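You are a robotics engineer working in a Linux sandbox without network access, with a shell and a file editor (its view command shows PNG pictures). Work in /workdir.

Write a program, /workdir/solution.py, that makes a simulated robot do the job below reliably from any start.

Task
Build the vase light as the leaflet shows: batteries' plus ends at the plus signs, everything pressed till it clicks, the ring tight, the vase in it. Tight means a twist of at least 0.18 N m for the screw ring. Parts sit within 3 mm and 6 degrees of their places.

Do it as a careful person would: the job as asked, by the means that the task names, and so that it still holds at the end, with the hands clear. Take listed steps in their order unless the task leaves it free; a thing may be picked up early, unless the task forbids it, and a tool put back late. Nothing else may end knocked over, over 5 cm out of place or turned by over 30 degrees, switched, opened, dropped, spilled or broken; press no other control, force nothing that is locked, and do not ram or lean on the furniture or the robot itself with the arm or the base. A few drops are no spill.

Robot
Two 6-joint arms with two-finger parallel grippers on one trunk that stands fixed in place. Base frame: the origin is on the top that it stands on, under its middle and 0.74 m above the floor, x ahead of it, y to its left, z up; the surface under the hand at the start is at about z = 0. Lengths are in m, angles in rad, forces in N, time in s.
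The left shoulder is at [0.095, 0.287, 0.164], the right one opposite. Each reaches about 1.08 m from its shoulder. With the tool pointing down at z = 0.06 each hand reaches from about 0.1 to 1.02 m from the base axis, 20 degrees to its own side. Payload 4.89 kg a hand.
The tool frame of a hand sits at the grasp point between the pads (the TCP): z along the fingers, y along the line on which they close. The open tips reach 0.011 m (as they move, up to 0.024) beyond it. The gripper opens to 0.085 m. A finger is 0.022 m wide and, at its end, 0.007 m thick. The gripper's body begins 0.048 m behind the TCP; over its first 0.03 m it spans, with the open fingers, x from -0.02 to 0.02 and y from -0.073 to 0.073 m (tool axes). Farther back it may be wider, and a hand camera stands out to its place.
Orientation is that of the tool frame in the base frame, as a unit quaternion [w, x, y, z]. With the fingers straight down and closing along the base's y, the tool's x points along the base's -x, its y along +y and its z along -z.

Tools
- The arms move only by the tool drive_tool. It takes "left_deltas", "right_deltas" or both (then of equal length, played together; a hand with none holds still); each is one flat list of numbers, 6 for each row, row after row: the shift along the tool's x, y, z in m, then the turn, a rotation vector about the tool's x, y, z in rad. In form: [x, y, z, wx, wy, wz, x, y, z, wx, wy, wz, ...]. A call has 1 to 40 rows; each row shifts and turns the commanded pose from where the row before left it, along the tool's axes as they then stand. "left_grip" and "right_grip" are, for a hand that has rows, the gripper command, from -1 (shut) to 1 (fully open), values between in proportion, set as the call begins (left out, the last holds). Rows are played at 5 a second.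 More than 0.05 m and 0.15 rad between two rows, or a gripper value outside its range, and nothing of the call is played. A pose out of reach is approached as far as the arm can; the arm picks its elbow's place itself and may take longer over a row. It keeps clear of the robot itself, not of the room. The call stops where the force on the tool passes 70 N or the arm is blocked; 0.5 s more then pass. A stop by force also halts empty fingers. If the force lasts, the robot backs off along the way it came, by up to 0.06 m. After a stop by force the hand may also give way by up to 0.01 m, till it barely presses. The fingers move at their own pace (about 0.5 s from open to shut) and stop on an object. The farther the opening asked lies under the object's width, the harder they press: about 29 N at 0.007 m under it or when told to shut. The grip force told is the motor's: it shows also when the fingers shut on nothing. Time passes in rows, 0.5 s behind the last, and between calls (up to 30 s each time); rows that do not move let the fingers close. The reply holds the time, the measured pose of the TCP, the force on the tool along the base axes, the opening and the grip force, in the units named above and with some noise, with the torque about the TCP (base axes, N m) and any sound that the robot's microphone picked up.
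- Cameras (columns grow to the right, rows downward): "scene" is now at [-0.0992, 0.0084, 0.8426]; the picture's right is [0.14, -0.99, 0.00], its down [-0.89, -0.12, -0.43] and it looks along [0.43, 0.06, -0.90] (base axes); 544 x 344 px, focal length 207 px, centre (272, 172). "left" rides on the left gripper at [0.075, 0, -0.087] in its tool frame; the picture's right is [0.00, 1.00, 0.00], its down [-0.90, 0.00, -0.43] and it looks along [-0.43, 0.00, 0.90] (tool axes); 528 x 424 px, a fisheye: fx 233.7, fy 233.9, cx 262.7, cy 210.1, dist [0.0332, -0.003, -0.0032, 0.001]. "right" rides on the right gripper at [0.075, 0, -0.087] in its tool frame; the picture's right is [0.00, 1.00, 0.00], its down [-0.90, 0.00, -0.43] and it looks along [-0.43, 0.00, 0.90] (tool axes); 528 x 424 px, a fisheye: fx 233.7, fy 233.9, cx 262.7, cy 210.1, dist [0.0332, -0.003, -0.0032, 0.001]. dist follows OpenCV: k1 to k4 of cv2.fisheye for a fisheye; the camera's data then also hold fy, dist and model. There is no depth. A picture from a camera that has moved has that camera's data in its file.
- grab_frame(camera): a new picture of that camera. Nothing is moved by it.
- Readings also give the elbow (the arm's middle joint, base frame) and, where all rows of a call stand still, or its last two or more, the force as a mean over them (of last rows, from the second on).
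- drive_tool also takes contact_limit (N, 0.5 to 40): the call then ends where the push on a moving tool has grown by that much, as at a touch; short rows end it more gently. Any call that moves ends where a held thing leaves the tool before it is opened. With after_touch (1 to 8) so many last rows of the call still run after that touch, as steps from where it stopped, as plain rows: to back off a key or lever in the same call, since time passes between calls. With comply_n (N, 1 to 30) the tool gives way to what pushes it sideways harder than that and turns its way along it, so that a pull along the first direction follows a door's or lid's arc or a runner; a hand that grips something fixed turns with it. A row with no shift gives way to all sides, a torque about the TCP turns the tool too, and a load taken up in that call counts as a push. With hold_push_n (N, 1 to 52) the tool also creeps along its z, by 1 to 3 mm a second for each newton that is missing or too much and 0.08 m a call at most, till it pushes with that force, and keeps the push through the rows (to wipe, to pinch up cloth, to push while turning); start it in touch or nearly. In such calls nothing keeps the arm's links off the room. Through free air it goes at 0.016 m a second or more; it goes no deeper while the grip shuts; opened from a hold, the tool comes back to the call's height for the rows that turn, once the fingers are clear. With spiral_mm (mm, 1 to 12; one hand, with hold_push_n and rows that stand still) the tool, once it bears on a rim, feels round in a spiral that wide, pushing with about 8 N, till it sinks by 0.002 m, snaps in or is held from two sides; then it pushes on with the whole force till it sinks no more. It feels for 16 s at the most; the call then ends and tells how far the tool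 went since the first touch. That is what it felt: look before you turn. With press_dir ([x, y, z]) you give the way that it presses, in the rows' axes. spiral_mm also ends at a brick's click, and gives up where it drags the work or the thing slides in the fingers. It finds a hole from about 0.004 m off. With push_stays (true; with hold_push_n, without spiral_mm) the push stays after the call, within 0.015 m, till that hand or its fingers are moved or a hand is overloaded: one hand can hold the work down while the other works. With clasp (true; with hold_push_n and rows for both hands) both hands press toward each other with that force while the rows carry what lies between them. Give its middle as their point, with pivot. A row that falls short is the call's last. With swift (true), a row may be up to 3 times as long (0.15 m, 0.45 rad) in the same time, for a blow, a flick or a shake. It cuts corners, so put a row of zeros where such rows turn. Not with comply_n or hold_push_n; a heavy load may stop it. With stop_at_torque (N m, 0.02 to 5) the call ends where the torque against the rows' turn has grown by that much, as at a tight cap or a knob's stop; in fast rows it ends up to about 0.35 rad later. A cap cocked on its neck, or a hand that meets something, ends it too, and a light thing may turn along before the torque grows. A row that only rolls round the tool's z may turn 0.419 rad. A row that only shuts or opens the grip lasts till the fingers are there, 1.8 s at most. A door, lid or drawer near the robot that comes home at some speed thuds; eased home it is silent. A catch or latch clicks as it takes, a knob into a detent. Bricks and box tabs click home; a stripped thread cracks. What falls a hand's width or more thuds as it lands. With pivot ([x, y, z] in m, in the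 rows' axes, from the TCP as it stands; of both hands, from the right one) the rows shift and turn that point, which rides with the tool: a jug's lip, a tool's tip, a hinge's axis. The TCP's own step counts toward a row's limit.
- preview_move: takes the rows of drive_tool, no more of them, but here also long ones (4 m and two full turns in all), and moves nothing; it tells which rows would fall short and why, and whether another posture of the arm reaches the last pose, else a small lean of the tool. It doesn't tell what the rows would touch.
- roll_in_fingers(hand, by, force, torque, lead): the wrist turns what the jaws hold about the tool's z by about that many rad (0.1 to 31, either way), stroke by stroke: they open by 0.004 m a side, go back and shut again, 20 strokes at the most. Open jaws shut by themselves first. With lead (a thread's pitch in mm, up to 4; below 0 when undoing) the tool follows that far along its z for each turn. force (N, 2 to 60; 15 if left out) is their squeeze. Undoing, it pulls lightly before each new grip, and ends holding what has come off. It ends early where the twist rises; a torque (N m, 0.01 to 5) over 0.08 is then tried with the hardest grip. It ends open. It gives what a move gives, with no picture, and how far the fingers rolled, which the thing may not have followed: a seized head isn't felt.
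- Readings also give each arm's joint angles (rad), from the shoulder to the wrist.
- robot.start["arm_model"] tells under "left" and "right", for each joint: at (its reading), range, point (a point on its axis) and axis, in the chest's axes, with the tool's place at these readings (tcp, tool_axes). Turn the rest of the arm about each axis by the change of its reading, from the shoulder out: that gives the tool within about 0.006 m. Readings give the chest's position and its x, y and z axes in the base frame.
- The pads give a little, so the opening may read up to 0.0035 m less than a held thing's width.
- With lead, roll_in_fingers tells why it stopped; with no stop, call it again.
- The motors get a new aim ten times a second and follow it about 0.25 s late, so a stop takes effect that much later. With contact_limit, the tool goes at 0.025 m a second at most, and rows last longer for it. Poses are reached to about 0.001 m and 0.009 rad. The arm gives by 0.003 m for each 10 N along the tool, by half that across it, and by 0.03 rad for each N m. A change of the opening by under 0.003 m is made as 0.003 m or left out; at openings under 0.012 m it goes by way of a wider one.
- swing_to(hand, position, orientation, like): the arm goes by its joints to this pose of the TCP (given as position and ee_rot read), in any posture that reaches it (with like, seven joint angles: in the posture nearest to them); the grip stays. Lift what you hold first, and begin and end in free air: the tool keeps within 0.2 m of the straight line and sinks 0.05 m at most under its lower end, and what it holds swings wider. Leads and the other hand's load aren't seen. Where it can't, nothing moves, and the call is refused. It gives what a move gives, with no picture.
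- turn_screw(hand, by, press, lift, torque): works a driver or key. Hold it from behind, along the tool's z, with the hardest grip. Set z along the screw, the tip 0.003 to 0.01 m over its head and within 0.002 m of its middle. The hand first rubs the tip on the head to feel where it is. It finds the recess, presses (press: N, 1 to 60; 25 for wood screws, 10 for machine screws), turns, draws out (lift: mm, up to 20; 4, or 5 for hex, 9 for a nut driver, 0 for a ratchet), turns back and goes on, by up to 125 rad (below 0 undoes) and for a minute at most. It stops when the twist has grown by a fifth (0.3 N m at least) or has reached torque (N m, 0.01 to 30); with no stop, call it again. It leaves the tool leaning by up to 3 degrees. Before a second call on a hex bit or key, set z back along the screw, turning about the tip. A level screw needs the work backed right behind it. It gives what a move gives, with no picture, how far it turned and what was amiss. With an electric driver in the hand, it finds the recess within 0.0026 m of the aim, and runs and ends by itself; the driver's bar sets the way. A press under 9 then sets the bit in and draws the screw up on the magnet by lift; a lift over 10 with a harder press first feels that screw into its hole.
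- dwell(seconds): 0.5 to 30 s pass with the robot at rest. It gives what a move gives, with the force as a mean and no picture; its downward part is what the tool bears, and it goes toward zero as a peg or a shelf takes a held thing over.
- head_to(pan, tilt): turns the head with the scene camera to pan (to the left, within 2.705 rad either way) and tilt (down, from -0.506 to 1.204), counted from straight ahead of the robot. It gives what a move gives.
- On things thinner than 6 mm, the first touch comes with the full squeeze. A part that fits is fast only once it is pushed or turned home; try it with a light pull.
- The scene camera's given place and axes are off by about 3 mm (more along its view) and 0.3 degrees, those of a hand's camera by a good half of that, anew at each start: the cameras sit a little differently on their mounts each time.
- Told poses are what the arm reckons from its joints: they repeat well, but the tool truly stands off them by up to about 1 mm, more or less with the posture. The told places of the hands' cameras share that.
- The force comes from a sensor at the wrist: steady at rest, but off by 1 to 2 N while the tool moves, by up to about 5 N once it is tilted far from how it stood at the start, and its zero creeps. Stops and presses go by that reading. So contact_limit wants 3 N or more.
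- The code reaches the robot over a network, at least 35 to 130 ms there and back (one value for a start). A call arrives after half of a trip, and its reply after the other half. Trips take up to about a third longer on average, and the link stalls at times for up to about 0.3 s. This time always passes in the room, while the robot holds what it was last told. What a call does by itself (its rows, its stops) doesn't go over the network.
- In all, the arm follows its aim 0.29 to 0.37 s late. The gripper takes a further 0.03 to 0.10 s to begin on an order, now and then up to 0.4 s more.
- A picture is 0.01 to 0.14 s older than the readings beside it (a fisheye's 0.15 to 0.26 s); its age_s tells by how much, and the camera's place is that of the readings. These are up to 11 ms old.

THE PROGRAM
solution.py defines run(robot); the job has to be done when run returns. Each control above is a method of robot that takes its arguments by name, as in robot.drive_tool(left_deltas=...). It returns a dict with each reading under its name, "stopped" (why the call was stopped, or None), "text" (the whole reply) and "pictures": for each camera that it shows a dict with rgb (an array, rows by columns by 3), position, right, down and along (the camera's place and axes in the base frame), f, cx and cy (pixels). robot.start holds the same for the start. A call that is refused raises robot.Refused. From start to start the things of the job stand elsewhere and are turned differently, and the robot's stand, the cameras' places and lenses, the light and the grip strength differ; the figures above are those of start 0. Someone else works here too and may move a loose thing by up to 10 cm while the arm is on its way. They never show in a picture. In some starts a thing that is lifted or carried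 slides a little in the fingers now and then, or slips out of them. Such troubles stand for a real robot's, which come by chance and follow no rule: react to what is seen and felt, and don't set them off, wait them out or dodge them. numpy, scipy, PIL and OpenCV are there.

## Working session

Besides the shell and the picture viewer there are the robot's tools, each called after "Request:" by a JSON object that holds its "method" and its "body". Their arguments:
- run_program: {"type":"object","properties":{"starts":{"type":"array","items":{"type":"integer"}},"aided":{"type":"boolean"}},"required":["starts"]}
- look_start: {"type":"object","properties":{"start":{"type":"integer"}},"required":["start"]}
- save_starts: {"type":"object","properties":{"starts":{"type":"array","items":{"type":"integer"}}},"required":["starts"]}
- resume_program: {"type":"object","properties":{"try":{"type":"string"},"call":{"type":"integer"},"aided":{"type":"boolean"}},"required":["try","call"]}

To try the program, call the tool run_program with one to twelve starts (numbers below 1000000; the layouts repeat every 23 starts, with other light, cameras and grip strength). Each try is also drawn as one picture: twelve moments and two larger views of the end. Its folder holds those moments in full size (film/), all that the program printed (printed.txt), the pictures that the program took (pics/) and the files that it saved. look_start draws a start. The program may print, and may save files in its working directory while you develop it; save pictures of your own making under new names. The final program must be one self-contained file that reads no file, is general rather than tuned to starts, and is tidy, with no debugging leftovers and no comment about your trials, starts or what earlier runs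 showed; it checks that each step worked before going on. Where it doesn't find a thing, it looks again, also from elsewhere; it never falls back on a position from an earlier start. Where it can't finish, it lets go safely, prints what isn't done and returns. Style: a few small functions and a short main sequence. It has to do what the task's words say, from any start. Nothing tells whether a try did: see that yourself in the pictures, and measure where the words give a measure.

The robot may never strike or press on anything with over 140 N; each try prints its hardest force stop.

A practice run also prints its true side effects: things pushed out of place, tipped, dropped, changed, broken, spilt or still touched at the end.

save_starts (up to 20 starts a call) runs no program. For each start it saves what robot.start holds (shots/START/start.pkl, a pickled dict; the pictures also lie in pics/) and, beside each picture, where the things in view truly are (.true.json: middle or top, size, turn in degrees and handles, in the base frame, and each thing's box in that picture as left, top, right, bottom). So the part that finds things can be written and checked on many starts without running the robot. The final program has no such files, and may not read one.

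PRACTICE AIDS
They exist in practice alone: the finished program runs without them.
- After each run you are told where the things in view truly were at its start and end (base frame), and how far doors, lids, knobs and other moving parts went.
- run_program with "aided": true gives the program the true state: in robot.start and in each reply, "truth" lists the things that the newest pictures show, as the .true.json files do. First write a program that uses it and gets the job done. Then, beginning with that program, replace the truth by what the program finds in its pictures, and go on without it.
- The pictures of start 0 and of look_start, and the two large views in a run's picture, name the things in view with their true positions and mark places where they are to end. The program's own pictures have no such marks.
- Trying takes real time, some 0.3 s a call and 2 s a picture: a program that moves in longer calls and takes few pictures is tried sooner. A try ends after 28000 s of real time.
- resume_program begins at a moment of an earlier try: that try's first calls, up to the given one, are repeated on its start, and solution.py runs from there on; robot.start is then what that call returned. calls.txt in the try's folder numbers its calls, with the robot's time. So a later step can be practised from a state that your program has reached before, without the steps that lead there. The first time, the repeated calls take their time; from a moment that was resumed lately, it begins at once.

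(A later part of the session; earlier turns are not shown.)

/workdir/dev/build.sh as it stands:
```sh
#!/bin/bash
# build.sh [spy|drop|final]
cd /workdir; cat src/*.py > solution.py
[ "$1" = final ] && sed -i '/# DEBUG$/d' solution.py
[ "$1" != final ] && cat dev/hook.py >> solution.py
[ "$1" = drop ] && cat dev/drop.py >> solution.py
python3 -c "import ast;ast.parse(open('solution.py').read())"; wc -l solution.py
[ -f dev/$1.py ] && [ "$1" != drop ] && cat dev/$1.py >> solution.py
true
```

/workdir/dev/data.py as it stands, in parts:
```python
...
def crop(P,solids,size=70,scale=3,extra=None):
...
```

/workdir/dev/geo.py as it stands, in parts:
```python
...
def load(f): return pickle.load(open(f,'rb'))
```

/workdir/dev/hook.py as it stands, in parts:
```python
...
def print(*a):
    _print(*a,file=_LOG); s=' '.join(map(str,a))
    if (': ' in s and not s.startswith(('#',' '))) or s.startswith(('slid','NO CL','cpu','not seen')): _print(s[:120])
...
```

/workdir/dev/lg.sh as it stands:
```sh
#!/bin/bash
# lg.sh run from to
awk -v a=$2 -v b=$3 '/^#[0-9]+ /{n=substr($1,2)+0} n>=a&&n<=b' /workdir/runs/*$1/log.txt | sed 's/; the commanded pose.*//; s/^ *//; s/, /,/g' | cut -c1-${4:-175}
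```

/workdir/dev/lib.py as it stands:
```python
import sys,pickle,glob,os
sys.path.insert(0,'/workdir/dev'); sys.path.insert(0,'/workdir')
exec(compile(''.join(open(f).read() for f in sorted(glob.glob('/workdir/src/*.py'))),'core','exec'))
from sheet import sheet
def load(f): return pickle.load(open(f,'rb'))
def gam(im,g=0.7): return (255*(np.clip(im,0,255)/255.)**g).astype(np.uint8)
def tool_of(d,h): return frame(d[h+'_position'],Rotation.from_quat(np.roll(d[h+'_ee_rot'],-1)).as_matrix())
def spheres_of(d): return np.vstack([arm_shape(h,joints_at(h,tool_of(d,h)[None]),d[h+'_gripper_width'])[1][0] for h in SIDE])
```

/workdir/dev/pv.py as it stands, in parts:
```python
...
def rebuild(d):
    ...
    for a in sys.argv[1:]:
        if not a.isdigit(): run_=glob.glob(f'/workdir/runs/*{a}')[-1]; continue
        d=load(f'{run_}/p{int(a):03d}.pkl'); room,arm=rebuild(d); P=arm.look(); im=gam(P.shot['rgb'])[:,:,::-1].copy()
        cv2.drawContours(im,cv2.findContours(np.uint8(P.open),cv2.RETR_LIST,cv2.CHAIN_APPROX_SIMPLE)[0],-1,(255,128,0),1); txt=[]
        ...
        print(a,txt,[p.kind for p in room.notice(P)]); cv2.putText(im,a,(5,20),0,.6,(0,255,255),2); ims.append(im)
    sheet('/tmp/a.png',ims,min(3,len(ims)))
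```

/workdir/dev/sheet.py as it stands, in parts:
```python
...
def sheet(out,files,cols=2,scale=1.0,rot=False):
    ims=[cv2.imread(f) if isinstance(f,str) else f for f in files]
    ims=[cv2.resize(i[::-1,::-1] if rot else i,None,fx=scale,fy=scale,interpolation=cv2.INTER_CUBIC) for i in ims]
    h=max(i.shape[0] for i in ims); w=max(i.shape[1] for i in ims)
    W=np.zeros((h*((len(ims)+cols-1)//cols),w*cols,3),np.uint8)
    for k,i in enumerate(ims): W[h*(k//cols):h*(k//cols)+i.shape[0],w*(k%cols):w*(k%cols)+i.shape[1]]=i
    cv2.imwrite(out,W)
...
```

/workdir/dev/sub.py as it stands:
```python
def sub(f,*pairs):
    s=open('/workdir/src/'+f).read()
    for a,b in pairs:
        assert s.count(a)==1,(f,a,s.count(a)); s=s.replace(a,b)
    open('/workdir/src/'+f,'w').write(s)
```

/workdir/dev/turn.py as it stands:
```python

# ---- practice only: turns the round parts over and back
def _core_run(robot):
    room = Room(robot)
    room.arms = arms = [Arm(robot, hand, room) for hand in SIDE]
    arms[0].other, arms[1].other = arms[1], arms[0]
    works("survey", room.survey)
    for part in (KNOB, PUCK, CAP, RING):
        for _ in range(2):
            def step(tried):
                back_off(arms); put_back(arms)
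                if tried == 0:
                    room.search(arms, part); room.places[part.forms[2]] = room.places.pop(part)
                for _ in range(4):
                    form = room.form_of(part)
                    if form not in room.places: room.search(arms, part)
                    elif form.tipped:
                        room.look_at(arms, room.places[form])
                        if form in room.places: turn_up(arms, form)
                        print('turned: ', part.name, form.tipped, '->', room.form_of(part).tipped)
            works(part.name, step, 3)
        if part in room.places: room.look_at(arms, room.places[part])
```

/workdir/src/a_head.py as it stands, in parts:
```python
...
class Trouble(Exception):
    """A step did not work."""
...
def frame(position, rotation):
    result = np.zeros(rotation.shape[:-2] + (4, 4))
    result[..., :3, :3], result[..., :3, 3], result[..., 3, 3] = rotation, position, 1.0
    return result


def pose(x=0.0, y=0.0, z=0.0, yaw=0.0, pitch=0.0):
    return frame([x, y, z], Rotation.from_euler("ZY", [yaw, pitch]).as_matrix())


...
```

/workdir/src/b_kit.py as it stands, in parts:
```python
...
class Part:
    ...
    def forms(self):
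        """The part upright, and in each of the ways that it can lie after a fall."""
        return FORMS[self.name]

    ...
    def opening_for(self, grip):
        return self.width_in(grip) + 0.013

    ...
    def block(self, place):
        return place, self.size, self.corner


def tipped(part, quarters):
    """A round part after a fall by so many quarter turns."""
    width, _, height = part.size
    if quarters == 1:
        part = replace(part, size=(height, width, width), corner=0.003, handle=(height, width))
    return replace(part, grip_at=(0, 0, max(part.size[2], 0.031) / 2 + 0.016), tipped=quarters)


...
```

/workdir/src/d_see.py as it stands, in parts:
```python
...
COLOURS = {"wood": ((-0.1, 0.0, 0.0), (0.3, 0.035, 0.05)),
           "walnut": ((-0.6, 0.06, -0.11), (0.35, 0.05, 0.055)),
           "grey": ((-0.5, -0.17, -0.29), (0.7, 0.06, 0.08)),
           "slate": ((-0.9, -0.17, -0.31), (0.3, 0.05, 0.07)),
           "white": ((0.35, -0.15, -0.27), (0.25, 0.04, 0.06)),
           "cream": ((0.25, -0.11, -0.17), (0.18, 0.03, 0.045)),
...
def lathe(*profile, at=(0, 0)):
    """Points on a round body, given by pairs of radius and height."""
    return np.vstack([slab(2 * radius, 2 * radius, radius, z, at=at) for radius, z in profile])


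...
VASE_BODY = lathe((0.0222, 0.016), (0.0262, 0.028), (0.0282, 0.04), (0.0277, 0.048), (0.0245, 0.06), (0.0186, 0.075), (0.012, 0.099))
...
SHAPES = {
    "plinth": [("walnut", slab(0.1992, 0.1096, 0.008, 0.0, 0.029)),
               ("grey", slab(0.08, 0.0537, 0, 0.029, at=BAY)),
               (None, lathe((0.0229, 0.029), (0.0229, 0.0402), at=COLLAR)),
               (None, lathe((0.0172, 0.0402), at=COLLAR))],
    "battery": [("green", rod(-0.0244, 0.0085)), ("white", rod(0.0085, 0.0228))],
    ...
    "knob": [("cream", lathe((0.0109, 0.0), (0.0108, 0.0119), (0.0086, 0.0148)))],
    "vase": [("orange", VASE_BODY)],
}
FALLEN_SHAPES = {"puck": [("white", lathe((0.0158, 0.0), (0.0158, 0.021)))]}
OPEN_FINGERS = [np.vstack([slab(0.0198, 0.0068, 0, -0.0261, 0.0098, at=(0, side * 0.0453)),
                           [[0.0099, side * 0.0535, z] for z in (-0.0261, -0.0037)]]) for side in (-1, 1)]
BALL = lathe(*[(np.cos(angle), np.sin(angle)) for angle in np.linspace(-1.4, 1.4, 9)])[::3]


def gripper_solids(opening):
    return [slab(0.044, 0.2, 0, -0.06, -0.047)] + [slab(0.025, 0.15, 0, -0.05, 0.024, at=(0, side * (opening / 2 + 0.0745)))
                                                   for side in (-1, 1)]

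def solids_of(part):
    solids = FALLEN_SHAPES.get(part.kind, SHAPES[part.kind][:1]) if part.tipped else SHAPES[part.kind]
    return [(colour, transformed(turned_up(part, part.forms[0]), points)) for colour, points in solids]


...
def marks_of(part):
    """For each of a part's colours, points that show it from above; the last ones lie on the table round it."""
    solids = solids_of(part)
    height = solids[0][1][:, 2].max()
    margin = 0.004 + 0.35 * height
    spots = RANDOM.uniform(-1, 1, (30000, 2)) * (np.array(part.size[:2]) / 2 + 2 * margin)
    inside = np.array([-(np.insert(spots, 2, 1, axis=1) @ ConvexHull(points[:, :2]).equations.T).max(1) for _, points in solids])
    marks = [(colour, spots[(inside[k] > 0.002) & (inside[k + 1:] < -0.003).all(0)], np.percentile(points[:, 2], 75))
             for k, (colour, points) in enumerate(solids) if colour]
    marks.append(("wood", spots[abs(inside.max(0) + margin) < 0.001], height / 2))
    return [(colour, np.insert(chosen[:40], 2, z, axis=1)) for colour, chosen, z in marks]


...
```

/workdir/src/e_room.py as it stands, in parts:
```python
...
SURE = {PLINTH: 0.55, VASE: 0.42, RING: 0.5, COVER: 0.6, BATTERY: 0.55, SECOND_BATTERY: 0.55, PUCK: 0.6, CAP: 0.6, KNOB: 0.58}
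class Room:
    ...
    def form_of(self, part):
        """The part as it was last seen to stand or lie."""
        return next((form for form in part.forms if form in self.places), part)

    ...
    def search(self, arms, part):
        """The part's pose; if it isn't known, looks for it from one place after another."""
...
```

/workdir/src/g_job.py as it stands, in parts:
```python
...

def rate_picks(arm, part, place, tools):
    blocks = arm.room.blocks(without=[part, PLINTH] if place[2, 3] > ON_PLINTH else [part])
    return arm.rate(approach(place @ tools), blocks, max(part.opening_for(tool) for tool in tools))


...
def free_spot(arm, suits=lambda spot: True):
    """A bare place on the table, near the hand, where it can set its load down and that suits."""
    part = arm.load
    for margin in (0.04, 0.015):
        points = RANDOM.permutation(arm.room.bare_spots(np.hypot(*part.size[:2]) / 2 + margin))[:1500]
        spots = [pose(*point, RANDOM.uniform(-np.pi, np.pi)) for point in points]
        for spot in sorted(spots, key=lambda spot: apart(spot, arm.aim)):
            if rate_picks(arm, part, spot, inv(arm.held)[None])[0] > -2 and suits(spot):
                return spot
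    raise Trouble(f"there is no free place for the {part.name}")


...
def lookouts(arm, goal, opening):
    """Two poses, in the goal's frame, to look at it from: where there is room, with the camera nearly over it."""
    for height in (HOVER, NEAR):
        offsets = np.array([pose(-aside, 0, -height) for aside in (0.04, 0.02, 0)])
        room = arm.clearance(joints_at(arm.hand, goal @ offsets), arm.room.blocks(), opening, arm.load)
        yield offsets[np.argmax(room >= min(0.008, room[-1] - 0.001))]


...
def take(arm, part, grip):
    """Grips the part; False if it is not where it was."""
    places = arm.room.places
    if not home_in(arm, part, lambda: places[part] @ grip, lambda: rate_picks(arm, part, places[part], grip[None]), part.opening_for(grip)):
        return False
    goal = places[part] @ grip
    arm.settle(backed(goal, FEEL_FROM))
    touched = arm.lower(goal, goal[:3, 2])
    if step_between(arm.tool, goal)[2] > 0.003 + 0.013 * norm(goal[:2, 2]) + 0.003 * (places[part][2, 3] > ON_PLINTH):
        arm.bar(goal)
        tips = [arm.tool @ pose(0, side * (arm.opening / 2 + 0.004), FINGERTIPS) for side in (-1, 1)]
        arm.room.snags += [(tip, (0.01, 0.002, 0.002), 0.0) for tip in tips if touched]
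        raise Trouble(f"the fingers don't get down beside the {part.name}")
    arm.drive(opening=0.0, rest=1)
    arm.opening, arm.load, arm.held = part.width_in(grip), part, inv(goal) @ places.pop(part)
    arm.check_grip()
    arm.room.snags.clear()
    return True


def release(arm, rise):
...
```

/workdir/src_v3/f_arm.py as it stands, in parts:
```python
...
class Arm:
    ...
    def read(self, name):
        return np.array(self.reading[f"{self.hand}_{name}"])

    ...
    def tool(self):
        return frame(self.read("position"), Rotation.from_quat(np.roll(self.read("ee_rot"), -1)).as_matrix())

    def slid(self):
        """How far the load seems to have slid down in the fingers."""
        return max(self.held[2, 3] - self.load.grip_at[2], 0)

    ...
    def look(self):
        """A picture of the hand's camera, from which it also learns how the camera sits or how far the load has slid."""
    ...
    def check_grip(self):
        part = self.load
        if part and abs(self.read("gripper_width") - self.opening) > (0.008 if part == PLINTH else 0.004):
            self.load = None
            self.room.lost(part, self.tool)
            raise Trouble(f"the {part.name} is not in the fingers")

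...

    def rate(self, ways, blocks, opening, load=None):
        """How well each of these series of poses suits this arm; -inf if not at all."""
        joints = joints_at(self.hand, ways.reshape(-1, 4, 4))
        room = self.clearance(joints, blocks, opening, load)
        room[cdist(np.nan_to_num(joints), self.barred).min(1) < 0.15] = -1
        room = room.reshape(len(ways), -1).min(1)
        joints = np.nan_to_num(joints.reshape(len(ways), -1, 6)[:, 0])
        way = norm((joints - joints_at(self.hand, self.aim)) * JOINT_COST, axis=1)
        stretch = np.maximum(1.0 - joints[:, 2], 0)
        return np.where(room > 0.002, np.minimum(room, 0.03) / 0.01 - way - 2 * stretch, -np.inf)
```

```bash
cd /workdir; bash dev/lg.sh 029_start303 153 172 120 | sed 's/stops so.*//'; bash dev/lg.sh 029_start303 273 296 140 | sed 's/stops so.*//'; cat > dev/cr.py <<'E'
# cr.py run kind n... : crops round a part's true place
from pv import *
ims=[]
for a in sys.argv[1:]:
    if 'start' in a: run_=glob.glob(f'/workdir/runs/*{a}')[-1]; continue
    if not a.isdigit(): kind=a; continue
    d=load(f'{run_}/p{int(a):03d}.pkl'); room,arm=rebuild(d); P=arm.look(); t=[t for t in d['truth'] if t['name'].split()[-1]==kind][0]
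    c=np.array([t['centre']]); size=0.09/norm(c[0]-P.camera[:3,3])*234
    im=crop(P,[c],size,200/size+1e-6,'plain'); cv2.putText(im,f"{a} t{t['tilt']}",(3,14),0,.5,(0,255,255),1); ims.append(im)
sheet('/tmp/a.png',ims,min(8,len(ims)))
E
grep -E "^#[0-9]+ pic" runs/029_start303/log.txt | awk '{printf "%s:%s:%s ", $1,$5,substr($6,3,1)}'
```

```text
#153 t290 r travel<look_at<step n3 [0.3251,0.1648,0.3006] F [-0.4,-0.2,-0.5] w 0.0853 0.2 
#154 pic right lamp puck ['look_at','step']
moved lamp puck ([0.215,0.085,0.012],-149.0,180) -> ([0.346,0.129,0.016],-24.0,90)
seen pli(-1.6 -1.3 -0.2d) cov(1.3 -0.7 180.0d) bat(-0.4 -0.5 -0.1d) bat(-0.6 0.1 1.4d) puc~[0.89](-0.5 0.5 88.5d) kno(2.
#155 t292 r stand_aside<travel<home_in n5 [0.3649,0.0861,0.3666] F [-0.4,0.1,-0.6] w 0.0853 0.0 
#156 t296 l travel<home_in<take n18 [0.4101,0.2663,0.0959] F [2.6,0.2,1.1] w 0.0443 0.0 
#157 pic left lamp puck ['home_in','take','turn_up']
seen bat(0.3 -0.4 0.3d) puc~[0.55](-3.0 -3.6 -4.4d)
turned:  lamp puck 1 -> 1
#158 t299 r travel<look_at<step n8 [0.3069,0.1474,0.3601] F [0.0,0.2,-0.1] w 0.0853 0.2 
#159 pic right lamp puck ['look_at','step']
seen pli(-0.5 -2.3 -0.3d) rin(-0.1 2.1) bat(0.1 -1.0 0.9d) bat(0.0 -0.5 1.0d) puc~[0.65](1.4 -5.0 -2.5d) cap(-1.1 -0.8)
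#160 t306 r travel<home_in<take n30 [0.4814,0.056,0.0962] F [0.2,-0.7,0.5] w 0.0451 0.1 
#161 pic right lamp puck ['home_in','take','turn_up']
seen puc~[0.39](4.2 -3.6 -7.6d)
#162 t308 r move<home_in<take n5 [0.4104,0.0857,0.0264] F [0.4,-0.4,0.3] w 0.0451 0.1 
#163 pic right lamp puck ['home_in','take','turn_up']
seen puc~[0.80](0.0 1.0 89.4d)
#164 t310 r move<home_in<take n5 [0.4815,0.056,0.0963] F [-0.1,-0.2,0.3] w 0.0451 0.0 
turned:  lamp puck 1 -> 1
#165 t313 r travel<look_at<step n10 [0.3813,0.1097,0.3609] F [-0.2,0.2,-0.5] w 0.0853 0.1 
#166 pic right lamp puck ['look_at','step']
seen pli(0.2 1.1 -0.4d) rin(-4.6 -1.5) bat(0.4 0.4 1.7d) bat(0.4 0.7 2.2d) puc~[0.86](0.8 1.5 88.8d)
#167 t315 l travel<home_in<take n3 [0.4139,0.2739,0.0806] F [2.3,-0.4,1.6] w 0.0443 0.1 
#168 pic left lamp puck ['home_in','take','turn_up']
seen puc~[0.50](-1.7 0.8 93.5d)
#169 t317 l move<home_in<take n5 [0.3708,0.2006,0.0216] F [3.9,5.5,9.2] w 0.0447 1.6 
#170 t318 l move<home_in<take n3 [0.3712,0.2001,0.0214] F [5.5,7.2,20.5] w 0.0456 3.4 
#171 pic left lamp puck ['home_in','take','turn_up']
seen puc~[0.68](-0.2 0.5 89.0d)
#172 t320 l move<home_in<take n4 [0.3661,0.173,0.0492] F [2.4,0.5,0.7] w 0.0443 0.1 
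#273 t517 r move<settle<take n3 [0.0844,-0.1285,0.0523] F [0.7,-0.5,0.9] w 0.0685 0.0 
#274 t518 r move<settle<take n3 [0.0832,-0.1289,0.0521] F [0.7,-0.5,0.7] w 0.0685 0.0 
#275 t522 r feel<lower<take n12 [0.0607,-0.129,0.0276] F [0.8,0.3,1.2] w 0.0685 0.2 
#276 t523 r take<turn_up<step n1 [0.0607,-0.129,0.0275] F [0.8,0.1,1.1] w 0.0548 34.9 
#277 t525 r move<turn_up<step n6 [0.1624,-0.1284,0.1382] F [0.2,-0.1,-0.6] w 0.0548 34.6 
#278 t531 r travel<set_down<turn_up n24 [0.0064,-0.1436,0.1404] F [-0.6,-0.8,-1.4] w 0.0544 33.5 
#279 t533 r move<set_down<turn_up n6 [0.1054,-0.1912,0.0728] F [-1.3,-0.5,-0.8] w 0.0544 33.1 
#280 t534 r feel<lower<set_down n16 [0.1055,-0.1912,0.0685] F [-1.2,-0.3,-0.7] w 0.0544 32.8 
#281 t536 r feel<lower<set_down n14 [0.1054,-0.1911,0.0683] F [-0.9,-0.2,-0.2] w 0.0544 33.3 
#282 t536 r release<set_down<turn_up n1 [0.1054,-0.1911,0.0682] F [-0.8,-0.4,-0.4] w 0.0668 0.1 
#283 t538 r move<release<set_down n6 [0.0066,-0.1429,0.1706] F [-0.3,-1.3,-0.6] w 0.0668 0.1 
turned:  screw ring 2 -> 1
#284 t544 r travel<look_at<step n22 [0.1515,-0.1773,0.3005] F [-0.4,-0.2,-0.4] w 0.0848 0.1 
#285 pic right screw ring ['look_at','step']
moved screw ring ([0.05,-0.129,0.016],-169.0,0) -> ([0.049,-0.156,0.016],-27.0,180)
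seen pli+MOVED[ 0.24  -0.186  0.   ](-0.5 -0.2 -0.4d) rin~+MOVED[ 0.049 -0.154  0.   ][0.38](-1.4 1.8 154.1d)
#286 t546 r travel<home_in<take n6 [0.0809,-0.1308,0.194] F [0.2,0.0,0.4] w 0.0447 0.0 
#287 pic right screw ring ['home_in','take','turn_up']
seen rin~[0.30](-3.1 1.8 152.1d)
#288 t548 r move<home_in<take n5 [0.0805,-0.1316,0.0895] F [-0.5,0.0,0.5] w 0.0447 0.0 
#289 pic right screw ring ['home_in','take','turn_up']
seen
not seen screw ring
#290 t551 r move<home_in<take n5 [0.0807,-0.1308,0.1943] F [-0.1,0.0,-0.1] w 0.0447 0.0 
turned:  screw ring 1 -> 0
#291 t553 r travel<look_at<search n7 [0.0872,-0.1541,0.3005] F [-0.4,0.2,-0.2] w 0.0848 0.0 
#292 pic right screw ring ['look_at','search','step']
seen pli(-0.1 -0.1 -0.3d) rin+NEW[ 0.05  -0.156  0.   ][0.65](0.6 0.4)
#293 t555 r travel<look_at<step n3 [0.09,-0.1568,0.3006] F [-0.7,0.2,-0.5] w 0.0848 0.1 
#294 pic right screw ring ['look_at','step']
seen pli(-0.7 -0.1 -0.1d) rin^[0.82](0.8 0.5)
#295 t558 r travel<home_in<take n9 [0.1926,-0.157,0.1114] F [0.7,0.5,0.9] w 0.068 0.1 
#296 pic right screw ring ['home_in','take','turn_up']
seen rin^[0.47](0.2 1.0)
#3:['survey']: #5:['look_at',:u #7:['look_at',:u #9:knob:l #11:knob:h #13:knob:h #28:knob:l #30:knob:h #34:knob:l #36:knob:h #38:knob:h #54:knob:l #56:knob:h #58:knob:h #73:knob:l #75:knob:h #77:knob:h #92:knob:l #94:puck:l #96:puck:h #98:puck:h #113:puck:l #115:puck:h #117:puck:h #133:puck:l #136:puck:h #138:puck:h #154:puck:l #157:puck:h #159:puck:l #161:puck:h #163:puck:h #166:puck:l #168:puck:h #171:puck:h #186:puck:l #189:cap:l #191:cap:h #193:cap:h #207:cap:l #209:cap:h #211:cap:h #227:cap:l #229:cap:h #231:cap:h #246:cap:l #248:cap:h #250:cap:h #264:cap:l #266:ring:l #268:ring:h #270:ring:h #285:ring:l #287:ring:h #289:ring:h #292:ring:l #294:ring:l #296:ring:h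 #298:ring:h #312:ring:l #314:ring:h #316:ring:h #331:ring:l 
```

```bash
cd /workdir/dev; python3 cr.py 029_start303 knob 9 28 34 38 54 58 73 77 puck 94 113 117 133 138 154 163 171 cap 189 193 207 211 227 231 246 250 ring 266 270 285 289 294 298 312 316
```

```text
(no output)
```

View /tmp/a.png

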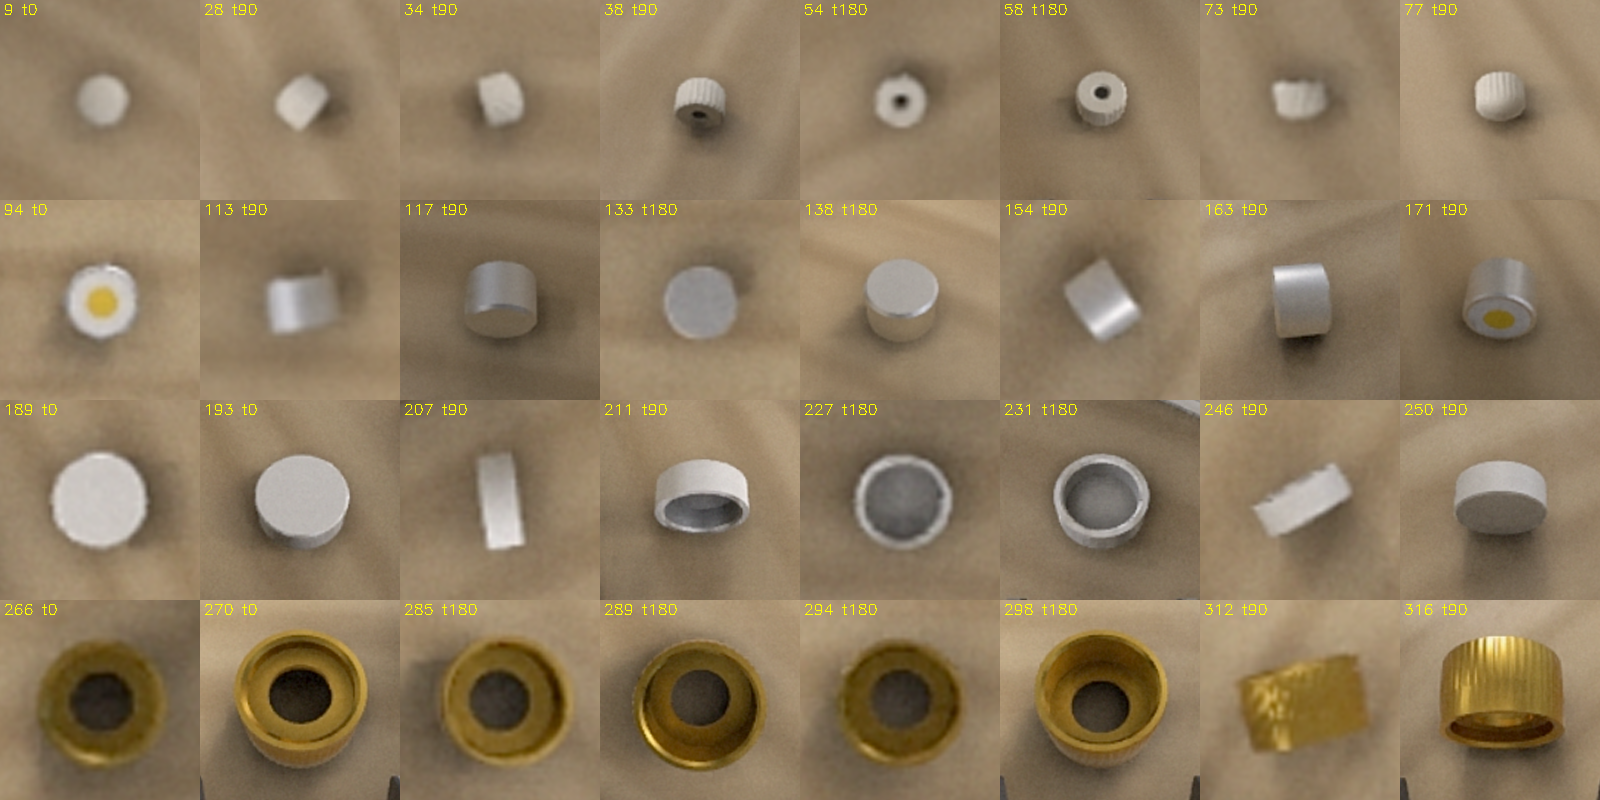

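```bash
cd /workdir/dev; python3 - <<'E'
from sub import sub
sub('d_see.py',
('''    "vase": [("orange", VASE_BODY)],
}
FALLEN_SHAPES = {"puck": [("white", lathe((0.0158, 0.0), (0.0158, 0.021)))]}
''','''    "vase": [("orange", VASE_BODY)],
}
# Where a part looks different after a fall: by its kind and by how it is tipped.
SHAPES |= {
    ("puck", 1): [("grey", lathe((0.0158, 0.0), (0.0158, 0.021)))],
    ("puck", 2): [("grey", lathe((0.0158, 0.0)))],
    ("cap", 2): [("shade", SHAPES["cap"][0][1]), (None, lathe((0.0175, 0.0)))],
    ("ring", 1): SHAPES["ring"][:1],
    ("knob", 2): SHAPES["knob"] + [("dark", lathe((0.0031, 0.0)))],
}
'''),
('''    solids = FALLEN_SHAPES.get(part.kind, SHAPES[part.kind][:1]) if part.tipped else SHAPES[part.kind]
''','''    solids = SHAPES.get((part.kind, part.tipped), SHAPES[part.kind])
'''),
('''           "white": (''','''           "dark": ((-0.8, -0.05, -0.1), (0.35, 0.2, 0.25)),
           "shade": ((-0.3, -0.14, -0.24), (0.2, 0.05, 0.07)),
           "white": ('''),
('''spots[(inside[k] > 0.002) & (inside[k + 1:] < -0.003).all(0)]''','''spots[(inside[k] > 0.002) & (inside[k + 1:] < -0.003).all(0)]'''))
sub('g_job.py',
('''        offsets = np.array([pose(-aside, 0, -height) for aside in (0.04, 0.02, 0)])
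''','''        aside = 0.04 - (height + 0.055) * max(goal[2, 0], 0)
        offsets = np.array([pose(-share * aside, 0, -height) for share in (1, 0.5, 0)])
'''),
('''def rate_picks(arm, part, place, tools):''','''def rate_picks(arm, part, place, tools, least=0.002):'''),
('''max(part.opening_for(tool) for tool in tools))''','''max(part.opening_for(tool) for tool in tools), least=least)'''),
('''inv(arm.held)[None])[0] > -2 and''','''inv(arm.held)[None], margin / 2 - 0.005)[0] > -2 and'''),
('''    arm.check_grip()
    arm.held = inv(arm.tool) @ frame(''','''    arm.check_grip()
    if arm.tool[2, 3] > goal[2, 3] + 0.012 + arm.slid():
        arm.room.snags.append(arm.load.block(spot))
        raise Trouble(f"something is in the way under the {arm.load.name}")
    arm.held = inv(arm.tool) @ frame('''))
sub('f_arm.py',
('''    def rate(self, ways, blocks, opening, load=None):
        """How well each of these series of poses suits this arm; -inf if not at all."""''','''    def rate(self, ways, blocks, opening, load=None, least=0.002):
        """How well each of these series of poses suits this arm; -inf if it has less than the least room."""'''),
('np.where(room > 0.002,','np.where(room > least,'))
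E
python3 - <<'E'
from lib import *
for p in SURE:
    for f in p.forms[1:]: print(f.name,f.tipped,[(c,len(m),m[:,2].round(4)[:1]) for c,m in marks_of(f)])
E
```

```text
vase 1 [('orange', 40, array([0.0426])), ('wood', 40, array([0.0281]))]
screw ring 1 [('brass', 40, array([0.0466])), ('wood', 40, array([0.0276]))]
screw ring 2 [('brass', 40, array([0.032])), ('wood', 40, array([0.016]))]
lamp puck 1 [('grey', 40, array([0.0268])), ('wood', 40, array([0.0159]))]
lamp puck 2 [('grey', 40, array([0.023])), ('wood', 40, array([0.0115]))]
diffuser cap 1 [('white', 40, array([0.0344])), ('wood', 40, array([0.0204]))]
diffuser cap 2 [('shade', 0, array([], dtype=float64)), ('wood', 40, array([0.0075]))]
dimmer knob 1 [('cream', 40, array([0.0181])), ('wood', 40, array([0.0109]))]
dimmer knob 2 [('cream', 40, array([0.017])), ('dark', 21, array([0.017])), ('wood', 40, array([0.0085]))]
```

```bash
cd /workdir/dev; python3 - <<'E'
from sub import sub
sub('d_see.py',('''[("shade", SHAPES["cap"][0][1]), (None, lathe((0.0175, 0.0)))]''','''[("shade", lathe((0.0204, 0.0), (0.0204, 0.014)))]'''))
s=open('turn.py').read()
s=s.replace('''                if tried == 0:
                    room.search(arms, part); room.places[part.forms[2]] = room.places.pop(part)
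''','''                if tried == 0:
                    if room.form_of(part) not in room.places: room.search(arms, part)
                    room.places[part.forms[2]] = room.places.pop(room.form_of(part))
''')
s=s.replace("# ---- practice only: turns the round parts over and back\n","""# ---- practice only: turns the round parts over and back
COLOURS['shade0']=COLOURS['shade']
_notice1=Room.notice
def _notice2(self,picture,wanted=None):
    seen=_notice1(self,picture,wanted)
    if wanted and wanted.tipped==2 and wanted in self.places: seen.setdefault(wanted,0)
    return seen
Room.notice=_notice2
""")
open('turn.py','w').write(s)
E
cd ..; bash dev/build.sh turn
```

```text
1486 solution.py
```

Request:
{"method": "run_program", "body": {"starts": [300,305,309], "aided": true}}

```text
start 300: the program ran to its end; ended at 411 s after 222 calls; force stops 0; side effects: none; picture: runs/030_start300/film.png
truly, at the start (base frame, m): walnut plinth middle [0.231, -0.169, 0.021], turned -40.0 degrees; diffuser cap middle [0.407, -0.24, 0.008], turned -170.0 degrees; orange bud vase middle [0.471, -0.402, 0.058], turned -171.0 degrees; battery middle [0.047, 0.104, 0.015], turned -54.0 degrees; battery middle [0.073, 0.069, 0.015], turned -54.0 degrees; battery cover middle [0.044, -0.232, 0.01], turned -5.0 degrees; lamp puck middle [0.379, -0.161, 0.012], turned -82.0 degrees; screw ring middle [0.277, -0.471, 0.016], turned -165.0 degrees; dimmer knob middle [0.189, 0.034, 0.009], turned 0.0 degrees; leaflet middle [0.505, 0.012, 0.133], turned -37.0 degrees; corner post middle [0.601, -0.552, 0.054], turned -45.0 degrees; dome nut middle [0.543, -0.602, 0.009], turned -45.0 degrees; corner post middle [0.636, -0.587, 0.054], turned -45.0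 degrees; dome nut middle [0.582, -0.641, 0.009], turned -45.0 degrees; corner post middle [0.672, -0.622, 0.054], turned -45.0 degrees; post holder middle [0.654, -0.605, 0.012], turned -45.0 degrees
truly, at the end (base frame, m): walnut plinth middle [0.231, -0.169, 0.021], turned -40.0 degrees; diffuser cap middle [0.595, -0.325, 0.008], turned 69.0 degrees; orange bud vase middle [0.471, -0.402, 0.058], turned -171.0 degrees; battery middle [0.047, 0.104, 0.015], turned -54.0 degrees; battery middle [0.073, 0.069, 0.015], turned -54.0 degrees; battery cover middle [0.044, -0.232, 0.01], turned -5.0 degrees; lamp puck middle [0.354, -0.048, 0.012], turned 44.0 degrees; screw ring middle [0.36, -0.386, 0.016], turned 105.0 degrees; dimmer knob middle [0.192, 0.054, 0.009], turned 13.0 degrees; corner post middle [0.601, -0.552, 0.054], turned -45.0 degrees; leaflet middle [0.506, 0.013, 0.133], turned -38.0 degrees; dome nut middle [0.543, -0.602, 0.009], turned -45.0 degrees; corner post middle [0.636, -0.587, 0.054], turned -45.0 degrees
not seen dimmer knob
dimmer knob: the dimmer knob is not in the fingers
turned:  dimmer knob 2 -> 1
not seen dimmer knob
turned:  dimmer knob 1 -> 0
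turned:  lamp puck 2 -> 1
turned:  lamp puck 1 -> 1
turned:  lamp puck 1 -> 0
not seen lamp puck
turned:  lamp puck 2 -> 2
lamp puck: the fingers don't get down beside the lamp puck
lamp puck: no hand gets at the lamp puck
lamp puck: no hand gets at the lamp puck
not seen diffuser cap
not seen diffuser cap
turned:  diffuser cap 2 -> 1
diffuser cap: the diffuser cap is not in the fingers
not seen diffuser cap
turned:  diffuser cap 2 -> 0
turned:  screw ring 2 -> 1
turned:  screw ring 1 -> 0
turned:  screw ring 2 -> 2
turned:  screw ring 2 -> 1
turned:  screw ring 1 -> 0
cpu 33.7

start 305: the program ran to its end; ended at 600 s after 295 calls; force stops 0; side effects: none; picture: runs/030_start305/film.png
truly, at the start (base frame, m): walnut plinth middle [0.23, 0.377, 0.021], turned -138.0 degrees; diffuser cap middle [0.058, 0.299, 0.008], turned 121.0 degrees; orange bud vase middle [0.212, 0.018, 0.058], turned -68.0 degrees; battery middle [0.308, 0.66, 0.015], turned -75.0 degrees; battery middle [0.319, 0.617, 0.015], turned -75.0 degrees; battery cover middle [0.112, 0.628, 0.01], turned 14.0 degrees; lamp puck middle [0.244, 0.195, 0.012], turned -107.0 degrees; screw ring middle [0.086, 0.145, 0.016], turned 63.0 degrees; dimmer knob middle [0.171, 0.772, 0.009], turned -83.0 degrees; lantern roof middle [0.41, -0.27, 0.028], turned -90.0 degrees; corner post middle [0.285, -0.265, 0.054], turned -90.0 degrees; corner post middle [0.285, -0.315, 0.054], turned -90.0 degrees; corner post middle [0.285, -0.215, 0.054], turned -90.0 degrees; corner post middle [0.285, -0.165, 0.054], turned -90.0 degrees; cell holder middle [0.313, 0.64, 0.006], turned -75.0 degrees
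truly, at the end (base frame, m): walnut plinth middle [0.23, 0.377, 0.021], turned -138.0 degrees; diffuser cap middle [0.183, 0.141, 0.008], turned -11.0 degrees; orange bud vase middle [0.212, 0.018, 0.058], turned -68.0 degrees; battery middle [0.308, 0.66, 0.015], turned -75.0 degrees; battery middle [0.319, 0.617, 0.015], turned -75.0 degrees; battery cover middle [0.112, 0.628, 0.01], turned 14.0 degrees; lamp puck middle [0.299, 0.23, 0.016], turned -134.0 degrees; screw ring middle [0.425, 0.085, 0.016], turned 123.0 degrees; dimmer knob middle [0.187, 0.76, 0.009], turned -81.0 degrees; leaflet middle [0.621, 0.272, 0.133], turned -83.0 degrees; corner post middle [0.285, -0.165, 0.054], turned -90.0 degrees; corner post middle [0.285, -0.215, 0.054], turned -90.0 degrees; dome nut middle [0.208, -0.16, 0.009], turned -90.0 degrees; corner post middle [0.285, -0.265, 0.054], turned -90.0 degrees; post holder middle [0.285, -0.24, 0.012], turned -90.0 degrees
not seen dimmer knob
dimmer knob: the dimmer knob is not in the fingers
dimmer knob: it has fallen over
not seen dimmer knob
turned:  dimmer knob 1 -> 0
turned:  dimmer knob 2 -> 1
not seen dimmer knob
turned:  dimmer knob 1 -> 0
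not seen lamp puck
turned:  lamp puck 2 -> 2
turned:  lamp puck 2 -> 1
turned:  lamp puck 1 -> 1
turned:  lamp puck 1 -> 1
turned:  lamp puck 2 -> 2
turned:  lamp puck 2 -> 1
turned:  lamp puck 1 -> 0
not seen diffuser cap
not seen diffuser cap
turned:  diffuser cap 2 -> 1
turned:  diffuser cap 1 -> 0
turned:  diffuser cap 2 -> 1
turned:  diffuser cap 1 -> 0
turned:  screw ring 2 -> 1
turned:  screw ring 1 -> 0
turned:  screw ring 2 -> 1
turned:  screw ring 1 -> 0
cpu 32.8

start 309: the program ran to its end; ended at 691 s after 341 calls; force stops 0; side effects: none; picture: runs/030_start309/film.png
truly, at the start (base frame, m): walnut plinth middle [0.397, 0.303, 0.021], turned 16.0 degrees; diffuser cap middle [0.194, 0.365, 0.008], turned -25.0 degrees; orange bud vase middle [0.282, 0.136, 0.058], turned -24.0 degrees; battery middle [0.618, 0.396, 0.015], turned -144.0 degrees; battery middle [0.582, 0.37, 0.015], turned -144.0 degrees; battery cover middle [0.612, 0.56, 0.01], turned 152.0 degrees; lamp puck middle [0.031, 0.125, 0.012], turned 8.0 degrees; screw ring middle [0.089, 0.273, 0.016], turned -88.0 degrees; dimmer knob middle [0.301, 0.503, 0.009], turned -23.0 degrees; leaflet middle [0.525, -0.01, 0.133], turned -132.0 degrees
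truly, at the end (base frame, m): walnut plinth middle [0.397, 0.303, 0.021], turned 16.0 degrees; diffuser cap middle [0.121, 0.161, 0.008], turned -78.0 degrees; orange bud vase middle [0.282, 0.136, 0.058], turned -24.0 degrees; battery middle [0.618, 0.396, 0.015], turned -144.0 degrees; battery middle [0.582, 0.37, 0.015], turned -144.0 degrees; battery cover middle [0.612, 0.56, 0.01], turned 152.0 degrees; lamp puck middle [0.294, 0.037, 0.012], turned -31.0 degrees; screw ring middle [-0.395, -0.058, 0.016], turned -113.0 degrees; dome nut middle [-0.224, -0.165, 0.009], turned -135.0 degrees; dome nut middle [-0.185, -0.126, 0.009], turned -135.0 degrees; corner post middle [-0.163, -0.212, 0.054], turned -135.0 degrees
not seen dimmer knob
not seen dimmer knob
turned:  dimmer knob 2 -> 1
turned:  dimmer knob 1 -> 0
turned:  dimmer knob 2 -> 1
not seen dimmer knob
turned:  dimmer knob 1 -> 0
dimmer knob: it has fallen over
not seen dimmer knob
turned:  dimmer knob 1 -> 0
turned:  lamp puck 2 -> 1
turned:  lamp puck 1 -> 0
turned:  lamp puck 2 -> 1
turned:  lamp puck 1 -> 0
not seen diffuser cap
not seen diffuser cap
turned:  diffuser cap 2 -> 1
turned:  diffuser cap 1 -> 1
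turned:  diffuser cap 1 -> 0
turned:  diffuser cap 2 -> 1
turned:  diffuser cap 1 -> 0
turned:  screw ring 2 -> 1
turned:  screw ring 1 -> 0
turned:  screw ring 2 -> 1
screw ring: something is in the way under the screw ring
cpu 31.7
```

```bash
cd /workdir; for s in 300 305 309; do echo == $s; grep -E "moved|turned:|: the|: no|left the tool" runs/030_start$s/log.txt | sed -E 's/^ *//; s/, /,/g; s/moved [a-z]* ([a-z]*) .*-> \(\[([^]]*)\],[^,]*,([0-9]*)\)/\1@\2:T\3/; s/turned:  [a-z]* [a-z]* //; s/^(#[0-9]*) .*left the tool/\1 SLIP/' | cut -c1-60 | tr '\n' '|'; echo; done; bash dev/lg.sh 030_start309 322 341 150
```

```text
== 300
dimmer knob: the dimmer knob is not in the fingers|knob@0.192,0.054,0.009:T0|2 -> 1|1 -> 0|#48 t82 r feel<lower<set_down n16 [0.4408,-0.1331,0.0268] F |#49 t84 r feel<lower<set_down n4 [0.4407,-0.1332,0.0268] F [|2 -> 1|puck@0.452,-0.145,0.016:T90|1 -> 1|#71 t129 r feel<lower<set_down n16 [0.3516,-0.1125,0.0238] F|#72 t130 r feel<lower<set_down n5 [0.3516,-0.1125,0.0238] F |1 -> 0|puck@0.36,-0.12,0.012:T0|puck@0.354,-0.048,0.012:T0|2 -> 2|#93 t167 r feel<lower<take n12 [0.2925,0.0579,0.0466] F [0.2|#94 t168 r feel<lower<take n6 [0.2923,0.0578,0.044] F [0.1,-|lamp puck: the fingers don't get down beside the lamp puck|lamp puck: no hand gets at the lamp puck|lamp puck: no hand gets at the lamp puck|#113 t206 r feel<lower<set_down n16 [0.4927,-0.2665,0.0337] |#114 t208 r feel<lower<set_down n5 [0.4926,-0.2665,0.0337] F|2 -> 1|cap@0.512,-0.27,0.021:T90|#128 SLIP; the commanded pose is now the measured one|diffuser cap: the diffuser cap is not in the fingers|cap@0.595,-0.325,0.008:T180|2 -> 0|#155 t283 r feel<lower<set_down n16 [0.3581,-0.5563,0.0378] |#156 t284 r feel<lower<set_down n4 [0.3581,-0.5564,0.0378] F|2 -> 1|ring@0.36,-0.544,0.027:T90|#174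 t321 r feel<lower<set_down n16 [0.3412,-0.3832,0.0272] |#175 t323 r feel<lower<set_down n5 [0.3412,-0.3832,0.0272] F|1 -> 0|2 -> 2|#198 t367 r feel<lower<set_down n16 [0.3141,-0.5095,0.0401] |#199 t368 r feel<lower<set_down n5 [0.3141,-0.5096,0.0401] F|2 -> 1|ring@0.315,-0.497,0.028:T90|#217 t404 r feel<lower<set_down n16 [0.3636,-0.3736,0.0265] |#218 t405 r feel<lower<set_down n4 [0.3636,-0.3736,0.0265] F|1 -> 0|ring@0.36,-0.386,0.016:T0|
== 305
dimmer knob: the dimmer knob is not in the fingers|knob@0.187,0.76,0.009:T0|1 -> 0|2 -> 1|1 -> 0|puck@0.177,0.222,0.012:T0|2 -> 2|#64 t120 r feel<lower<set_down n16 [0.251,0.127,0.0275] F [-|#65 t120 r feel<lower<set_down n5 [0.2511,0.1271,0.0275] F [|2 -> 1|puck@0.235,0.127,0.016:T90|1 -> 1|#87 t174 r feel<lower<set_down n16 [0.2304,0.1296,0.0325] F |#88 t175 r feel<lower<set_down n5 [0.2304,0.1296,0.0325] F [|1 -> 1|puck@0.23,0.13,0.016:T90|2 -> 2|#111 t218 r feel<lower<set_down n16 [0.3556,0.1207,0.0248] F|#112 t220 r feel<lower<set_down n4 [0.3556,0.1207,0.0248] F |2 -> 1|puck@0.352,0.131,0.012:T0|#130 t260 r feel<lower<set_down n16 [0.3091,0.2178,0.0343] F|#131 t261 r feel<lower<set_down n8 [0.3093,0.2178,0.0343] F |1 -> 0|puck@0.299,0.23,0.016:T90|#153 t311 l feel<lower<set_down n16 [0.018,0.1798,0.0338] F |#154 t312 l feel<lower<set_down n5 [0.0181,0.1797,0.0338] F |2 -> 1|cap@0.001,0.188,0.021:T90|#172 t349 l feel<lower<set_down n16 [-0.0053,0.2139,0.0242] |#173 t350 l feel<lower<set_down n6 [-0.0052,0.214,0.0242] F |1 -> 0|cap@0.004,0.214,0.008:T180|#193 t400 r feel<lower<set_down n16 [0.278,0.0969,0.0323] F |#194 t402 r feel<lower<set_down n5 [0.2781,0.0968,0.0323] F |2 -> 1|cap@0.262,0.11,0.021:T90|#213 t441 r feel<lower<set_down n16 [0.1964,0.1423,0.0249] F|#214 t442 r feel<lower<set_down n6 [0.1964,0.1423,0.0249] F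 |1 -> 0|cap@0.183,0.141,0.008:T0|#233 t483 r feel<lower<set_down n16 [0.301,0.1214,0.0399] F |#234 t484 r feel<lower<set_down n4 [0.3006,0.1212,0.0398] F |2 -> 1|ring@0.311,0.121,0.028:T90|#253 t521 r feel<lower<set_down n16 [0.4096,0.0894,0.028] F |#254 t522 r feel<lower<set_down n5 [0.4094,0.0893,0.0279] F |1 -> 0|ring@0.42,0.085,0.016:T180|#271 t556 r feel<lower<set_down n16 [0.5061,-0.0084,0.0406] |#272 t557 r feel<lower<set_down n5 [0.5061,-0.0085,0.0406] F|2 -> 1|ring@0.484,-0.011,0.028:T90|#290 t592 r feel<lower<set_down n16 [0.4325,0.0767,0.0268] F|#291 t593 r feel<lower<set_down n4 [0.4325,0.0766,0.0268] F |1 -> 0|ring@0.425,0.085,0.016:T0|
== 309
#23 t46 l feel<lower<set_down n16 [0.3607,0.5817,0.0245] F [|#24 t47 l feel<lower<set_down n5 [0.3608,0.5816,0.0245] F [0|2 -> 1|knob@0.357,0.6,0.011:T90|#41 t81 l feel<lower<set_down n16 [0.3791,0.6963,0.0249] F [|#42 t82 l feel<lower<set_down n6 [0.3792,0.6963,0.0249] F [-|1 -> 0|knob@0.365,0.706,0.009:T180|#61 t118 l feel<lower<set_down n16 [0.3953,0.7922,0.0248] F |#62 t119 l feel<lower<set_down n5 [0.3952,0.7923,0.0248] F [|2 -> 1|knob@0.411,0.78,0.011:T90|1 -> 0|1 -> 0|#97 t188 r feel<lower<set_down n16 [0.0736,0.1418,0.0285] F |#98 t189 r feel<lower<set_down n4 [0.0735,0.1419,0.0285] F [|2 -> 1|puck@0.082,0.131,0.016:T90|#116 t225 r feel<lower<set_down n16 [0.1789,0.025,0.0254] F |#117 t226 r feel<lower<set_down n5 [0.179,0.0249,0.0254] F [|1 -> 0|puck@0.175,0.033,0.012:T180|#136 t267 r feel<lower<set_down n16 [0.2406,-0.0352,0.0277] |#137 t268 r feel<lower<set_down n5 [0.2406,-0.0352,0.0277] F|2 -> 1|puck@0.256,-0.029,0.016:T90|#157 t315 l feel<lower<set_down n16 [0.307,0.0401,0.0243] F |#158 t316 l feel<lower<set_down n5 [0.307,0.0401,0.0243] F [|1 -> 0|puck@0.294,0.037,0.012:T0|#182 t368 r feel<lower<set_down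 n16 [0.1771,0.1094,0.0317] F|#183 t370 r feel<lower<set_down n5 [0.1771,0.1096,0.0317] F |2 -> 1|cap@0.197,0.1,0.021:T90|#200 t400 r feel<lower<set_down n16 [0.1711,0.0901,0.0367] F|#201 t402 r feel<lower<set_down n5 [0.171,0.0901,0.0367] F [|1 -> 1|cap@0.173,0.088,0.02:T87|#218 t435 r feel<lower<set_down n16 [0.2171,-0.0997,0.0237] |#219 t436 r feel<lower<set_down n6 [0.2171,-0.0997,0.0237] F|1 -> 0|cap@0.221,-0.111,0.008:T180|#237 t475 r feel<lower<set_down n16 [0.1803,0.0529,0.0312] F|#238 t476 r feel<lower<set_down n4 [0.1803,0.0528,0.0312] F |2 -> 1|cap@0.168,0.069,0.021:T90|#255 t510 r feel<lower<set_down n16 [0.1255,0.1493,0.0234] F|#256 t511 r feel<lower<set_down n6 [0.1256,0.1493,0.0234] F |1 -> 0|cap@0.121,0.161,0.008:T0|#275 t552 r feel<lower<set_down n16 [0.1727,0.037,0.0385] F |#276 t554 r feel<lower<set_down n4 [0.1727,0.0368,0.0382] F |2 -> 1|ring@0.166,0.048,0.028:T90|#292 t586 r feel<lower<set_down n16 [-0.0262,0.1449,0.0302] |#293 t587 r feel<lower<set_down n5 [-0.0261,0.1449,0.0302] F|1 -> 0|ring@-0.037,0.146,0.016:T180|#312 t627 r feel<lower<set_down n16 [-0.1929,0.0801,0.0377] |#313 t628 r feel<lower<set_down n4 [-0.193,0.0804,0.0375] F |2 -> 1|ring@-0.198,0.068,0.028:T90|#331 t670 r feel<lower<set_down n16 [-0.2949,-0.0249,0.0705]|#332 t673 r feel<lower<set_down n19 [-0.2977,-0.0178,0.071] |#336 t683 r feel<lower<set_down n16 [-0.3943,-0.071,0.0267] |#337 t684 r feel<lower<set_down n4 [-0.3945,-0.0711,0.0267] |ring@-0.395,-0.058,0.016:T0|
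#322 t650 r move<home_in<take n3 [-0.2267,0.0383,0.0731] F [-1.1,-0.5,1.6] w 0.0686 0.0
#323 t651 r move<settle<take n3 [-0.2218,0.0441,0.0647] F [-1.4,-0.1,1.4] w 0.0686 0.0
#324 t652 r move<settle<take n3 [-0.2214,0.043,0.0649] F [-1.5,-0.3,1.6] w 0.0686 0.0
#325 t654 r move<settle<take n3 [-0.2199,0.0428,0.0647] F [-1.3,0.1,1.2] w 0.0686 0.0
#326 t657 r feel<lower<take n12 [-0.2052,0.0606,0.0405] F [-1.9,-0.4,1.5] w 0.0686 0.1
#327 t658 r take<turn_up<step n1 [-0.2053,0.0605,0.0406] F [-1.6,-0.6,1.8] w 0.0558 24.6
#328 t660 r move<turn_up<step n6 [-0.273,-0.0168,0.1499] F [-1.4,0.1,0.3] w 0.0558 24.9
#329 t666 r travel<set_down<turn_up n26 [-0.3052,-0.1398,0.1299] F [-0.5,0.9,0.3] w 0.0558 24.7
#330 t668 r move<set_down<turn_up n6 [-0.2923,-0.0307,0.0612] F [0.2,-0.2,0.7] w 0.0558 24.6
#331 t670 r feel<lower<set_down n16 [-0.2949,-0.0249,0.0705] F [-0.2,0.2,0.8] w 0.0558 24.4 the right forearm leant on something,up to 77 N hardest pr
#332 t673 r feel<lower<set_down n19 [-0.2977,-0.0178,0.071] F [-0.7,1.0,0.9] w 0.0558 24.7 the right forearm leant on something,up to 74 N hardest pre
screw ring: something is in the way under the screw ring
#333 t675 r rise<back_off<step n6 [-0.2972,-0.0182,0.2002] F [-1.0,1.3,-0.2] w 0.0558 24.9 hardest press of base,trunk or arm so far: 75 N stops so fa
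#334 t678 r travel<set_down<put_back n7 [-0.3942,-0.1814,0.1288] F [0.4,1.0,0.7] w 0.0558 24.4 hardest press of base,trunk or arm so far: 75 N stops s
#335 t680 r move<set_down<put_back n6 [-0.3942,-0.0714,0.0604] F [-0.4,0.1,1.1] w 0.0558 24.5 hardest press of base,trunk or arm so far: 75 N stops so
#336 t683 r feel<lower<set_down n16 [-0.3943,-0.071,0.0267] F [0.0,0.5,2.6] w 0.0558 24.9 hardest press of base,trunk or arm so far: 75 N stops so far
#337 t684 r feel<lower<set_down n4 [-0.3945,-0.0711,0.0267] F [0.4,0.5,2.9] w 0.0558 25.0 hardest press of base,trunk or arm so far: 75 N stops so far
#338 t685 r release<set_down<put_back n1 [-0.3945,-0.0711,0.0267] F [0.3,0.6,2.1] w 0.0679 0.0 hardest press of base,trunk or arm so far: 75 N stops s
#339 t687 r move<release<set_down n6 [-0.3943,-0.1813,0.1287] F [0.1,1.8,1.4] w 0.0679 0.0 hardest press of base,trunk or arm so far: 75 N stops so fa
#340 t691 r travel<look_at n13 [-0.4287,-0.0395,0.36] F [0.0,-0.3,0.9] w 0.085 0.1 hardest press of base,trunk or arm so far: 75 N stops so far: 2
#341 pic right screw ring ['look_at']
moved screw ring ([-0.198,0.068,0.028],-41.0,90) -> ([-0.395,-0.058,0.016],-113.0,0)
seen rin(0.9 0.7)
cpu 31.7
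```

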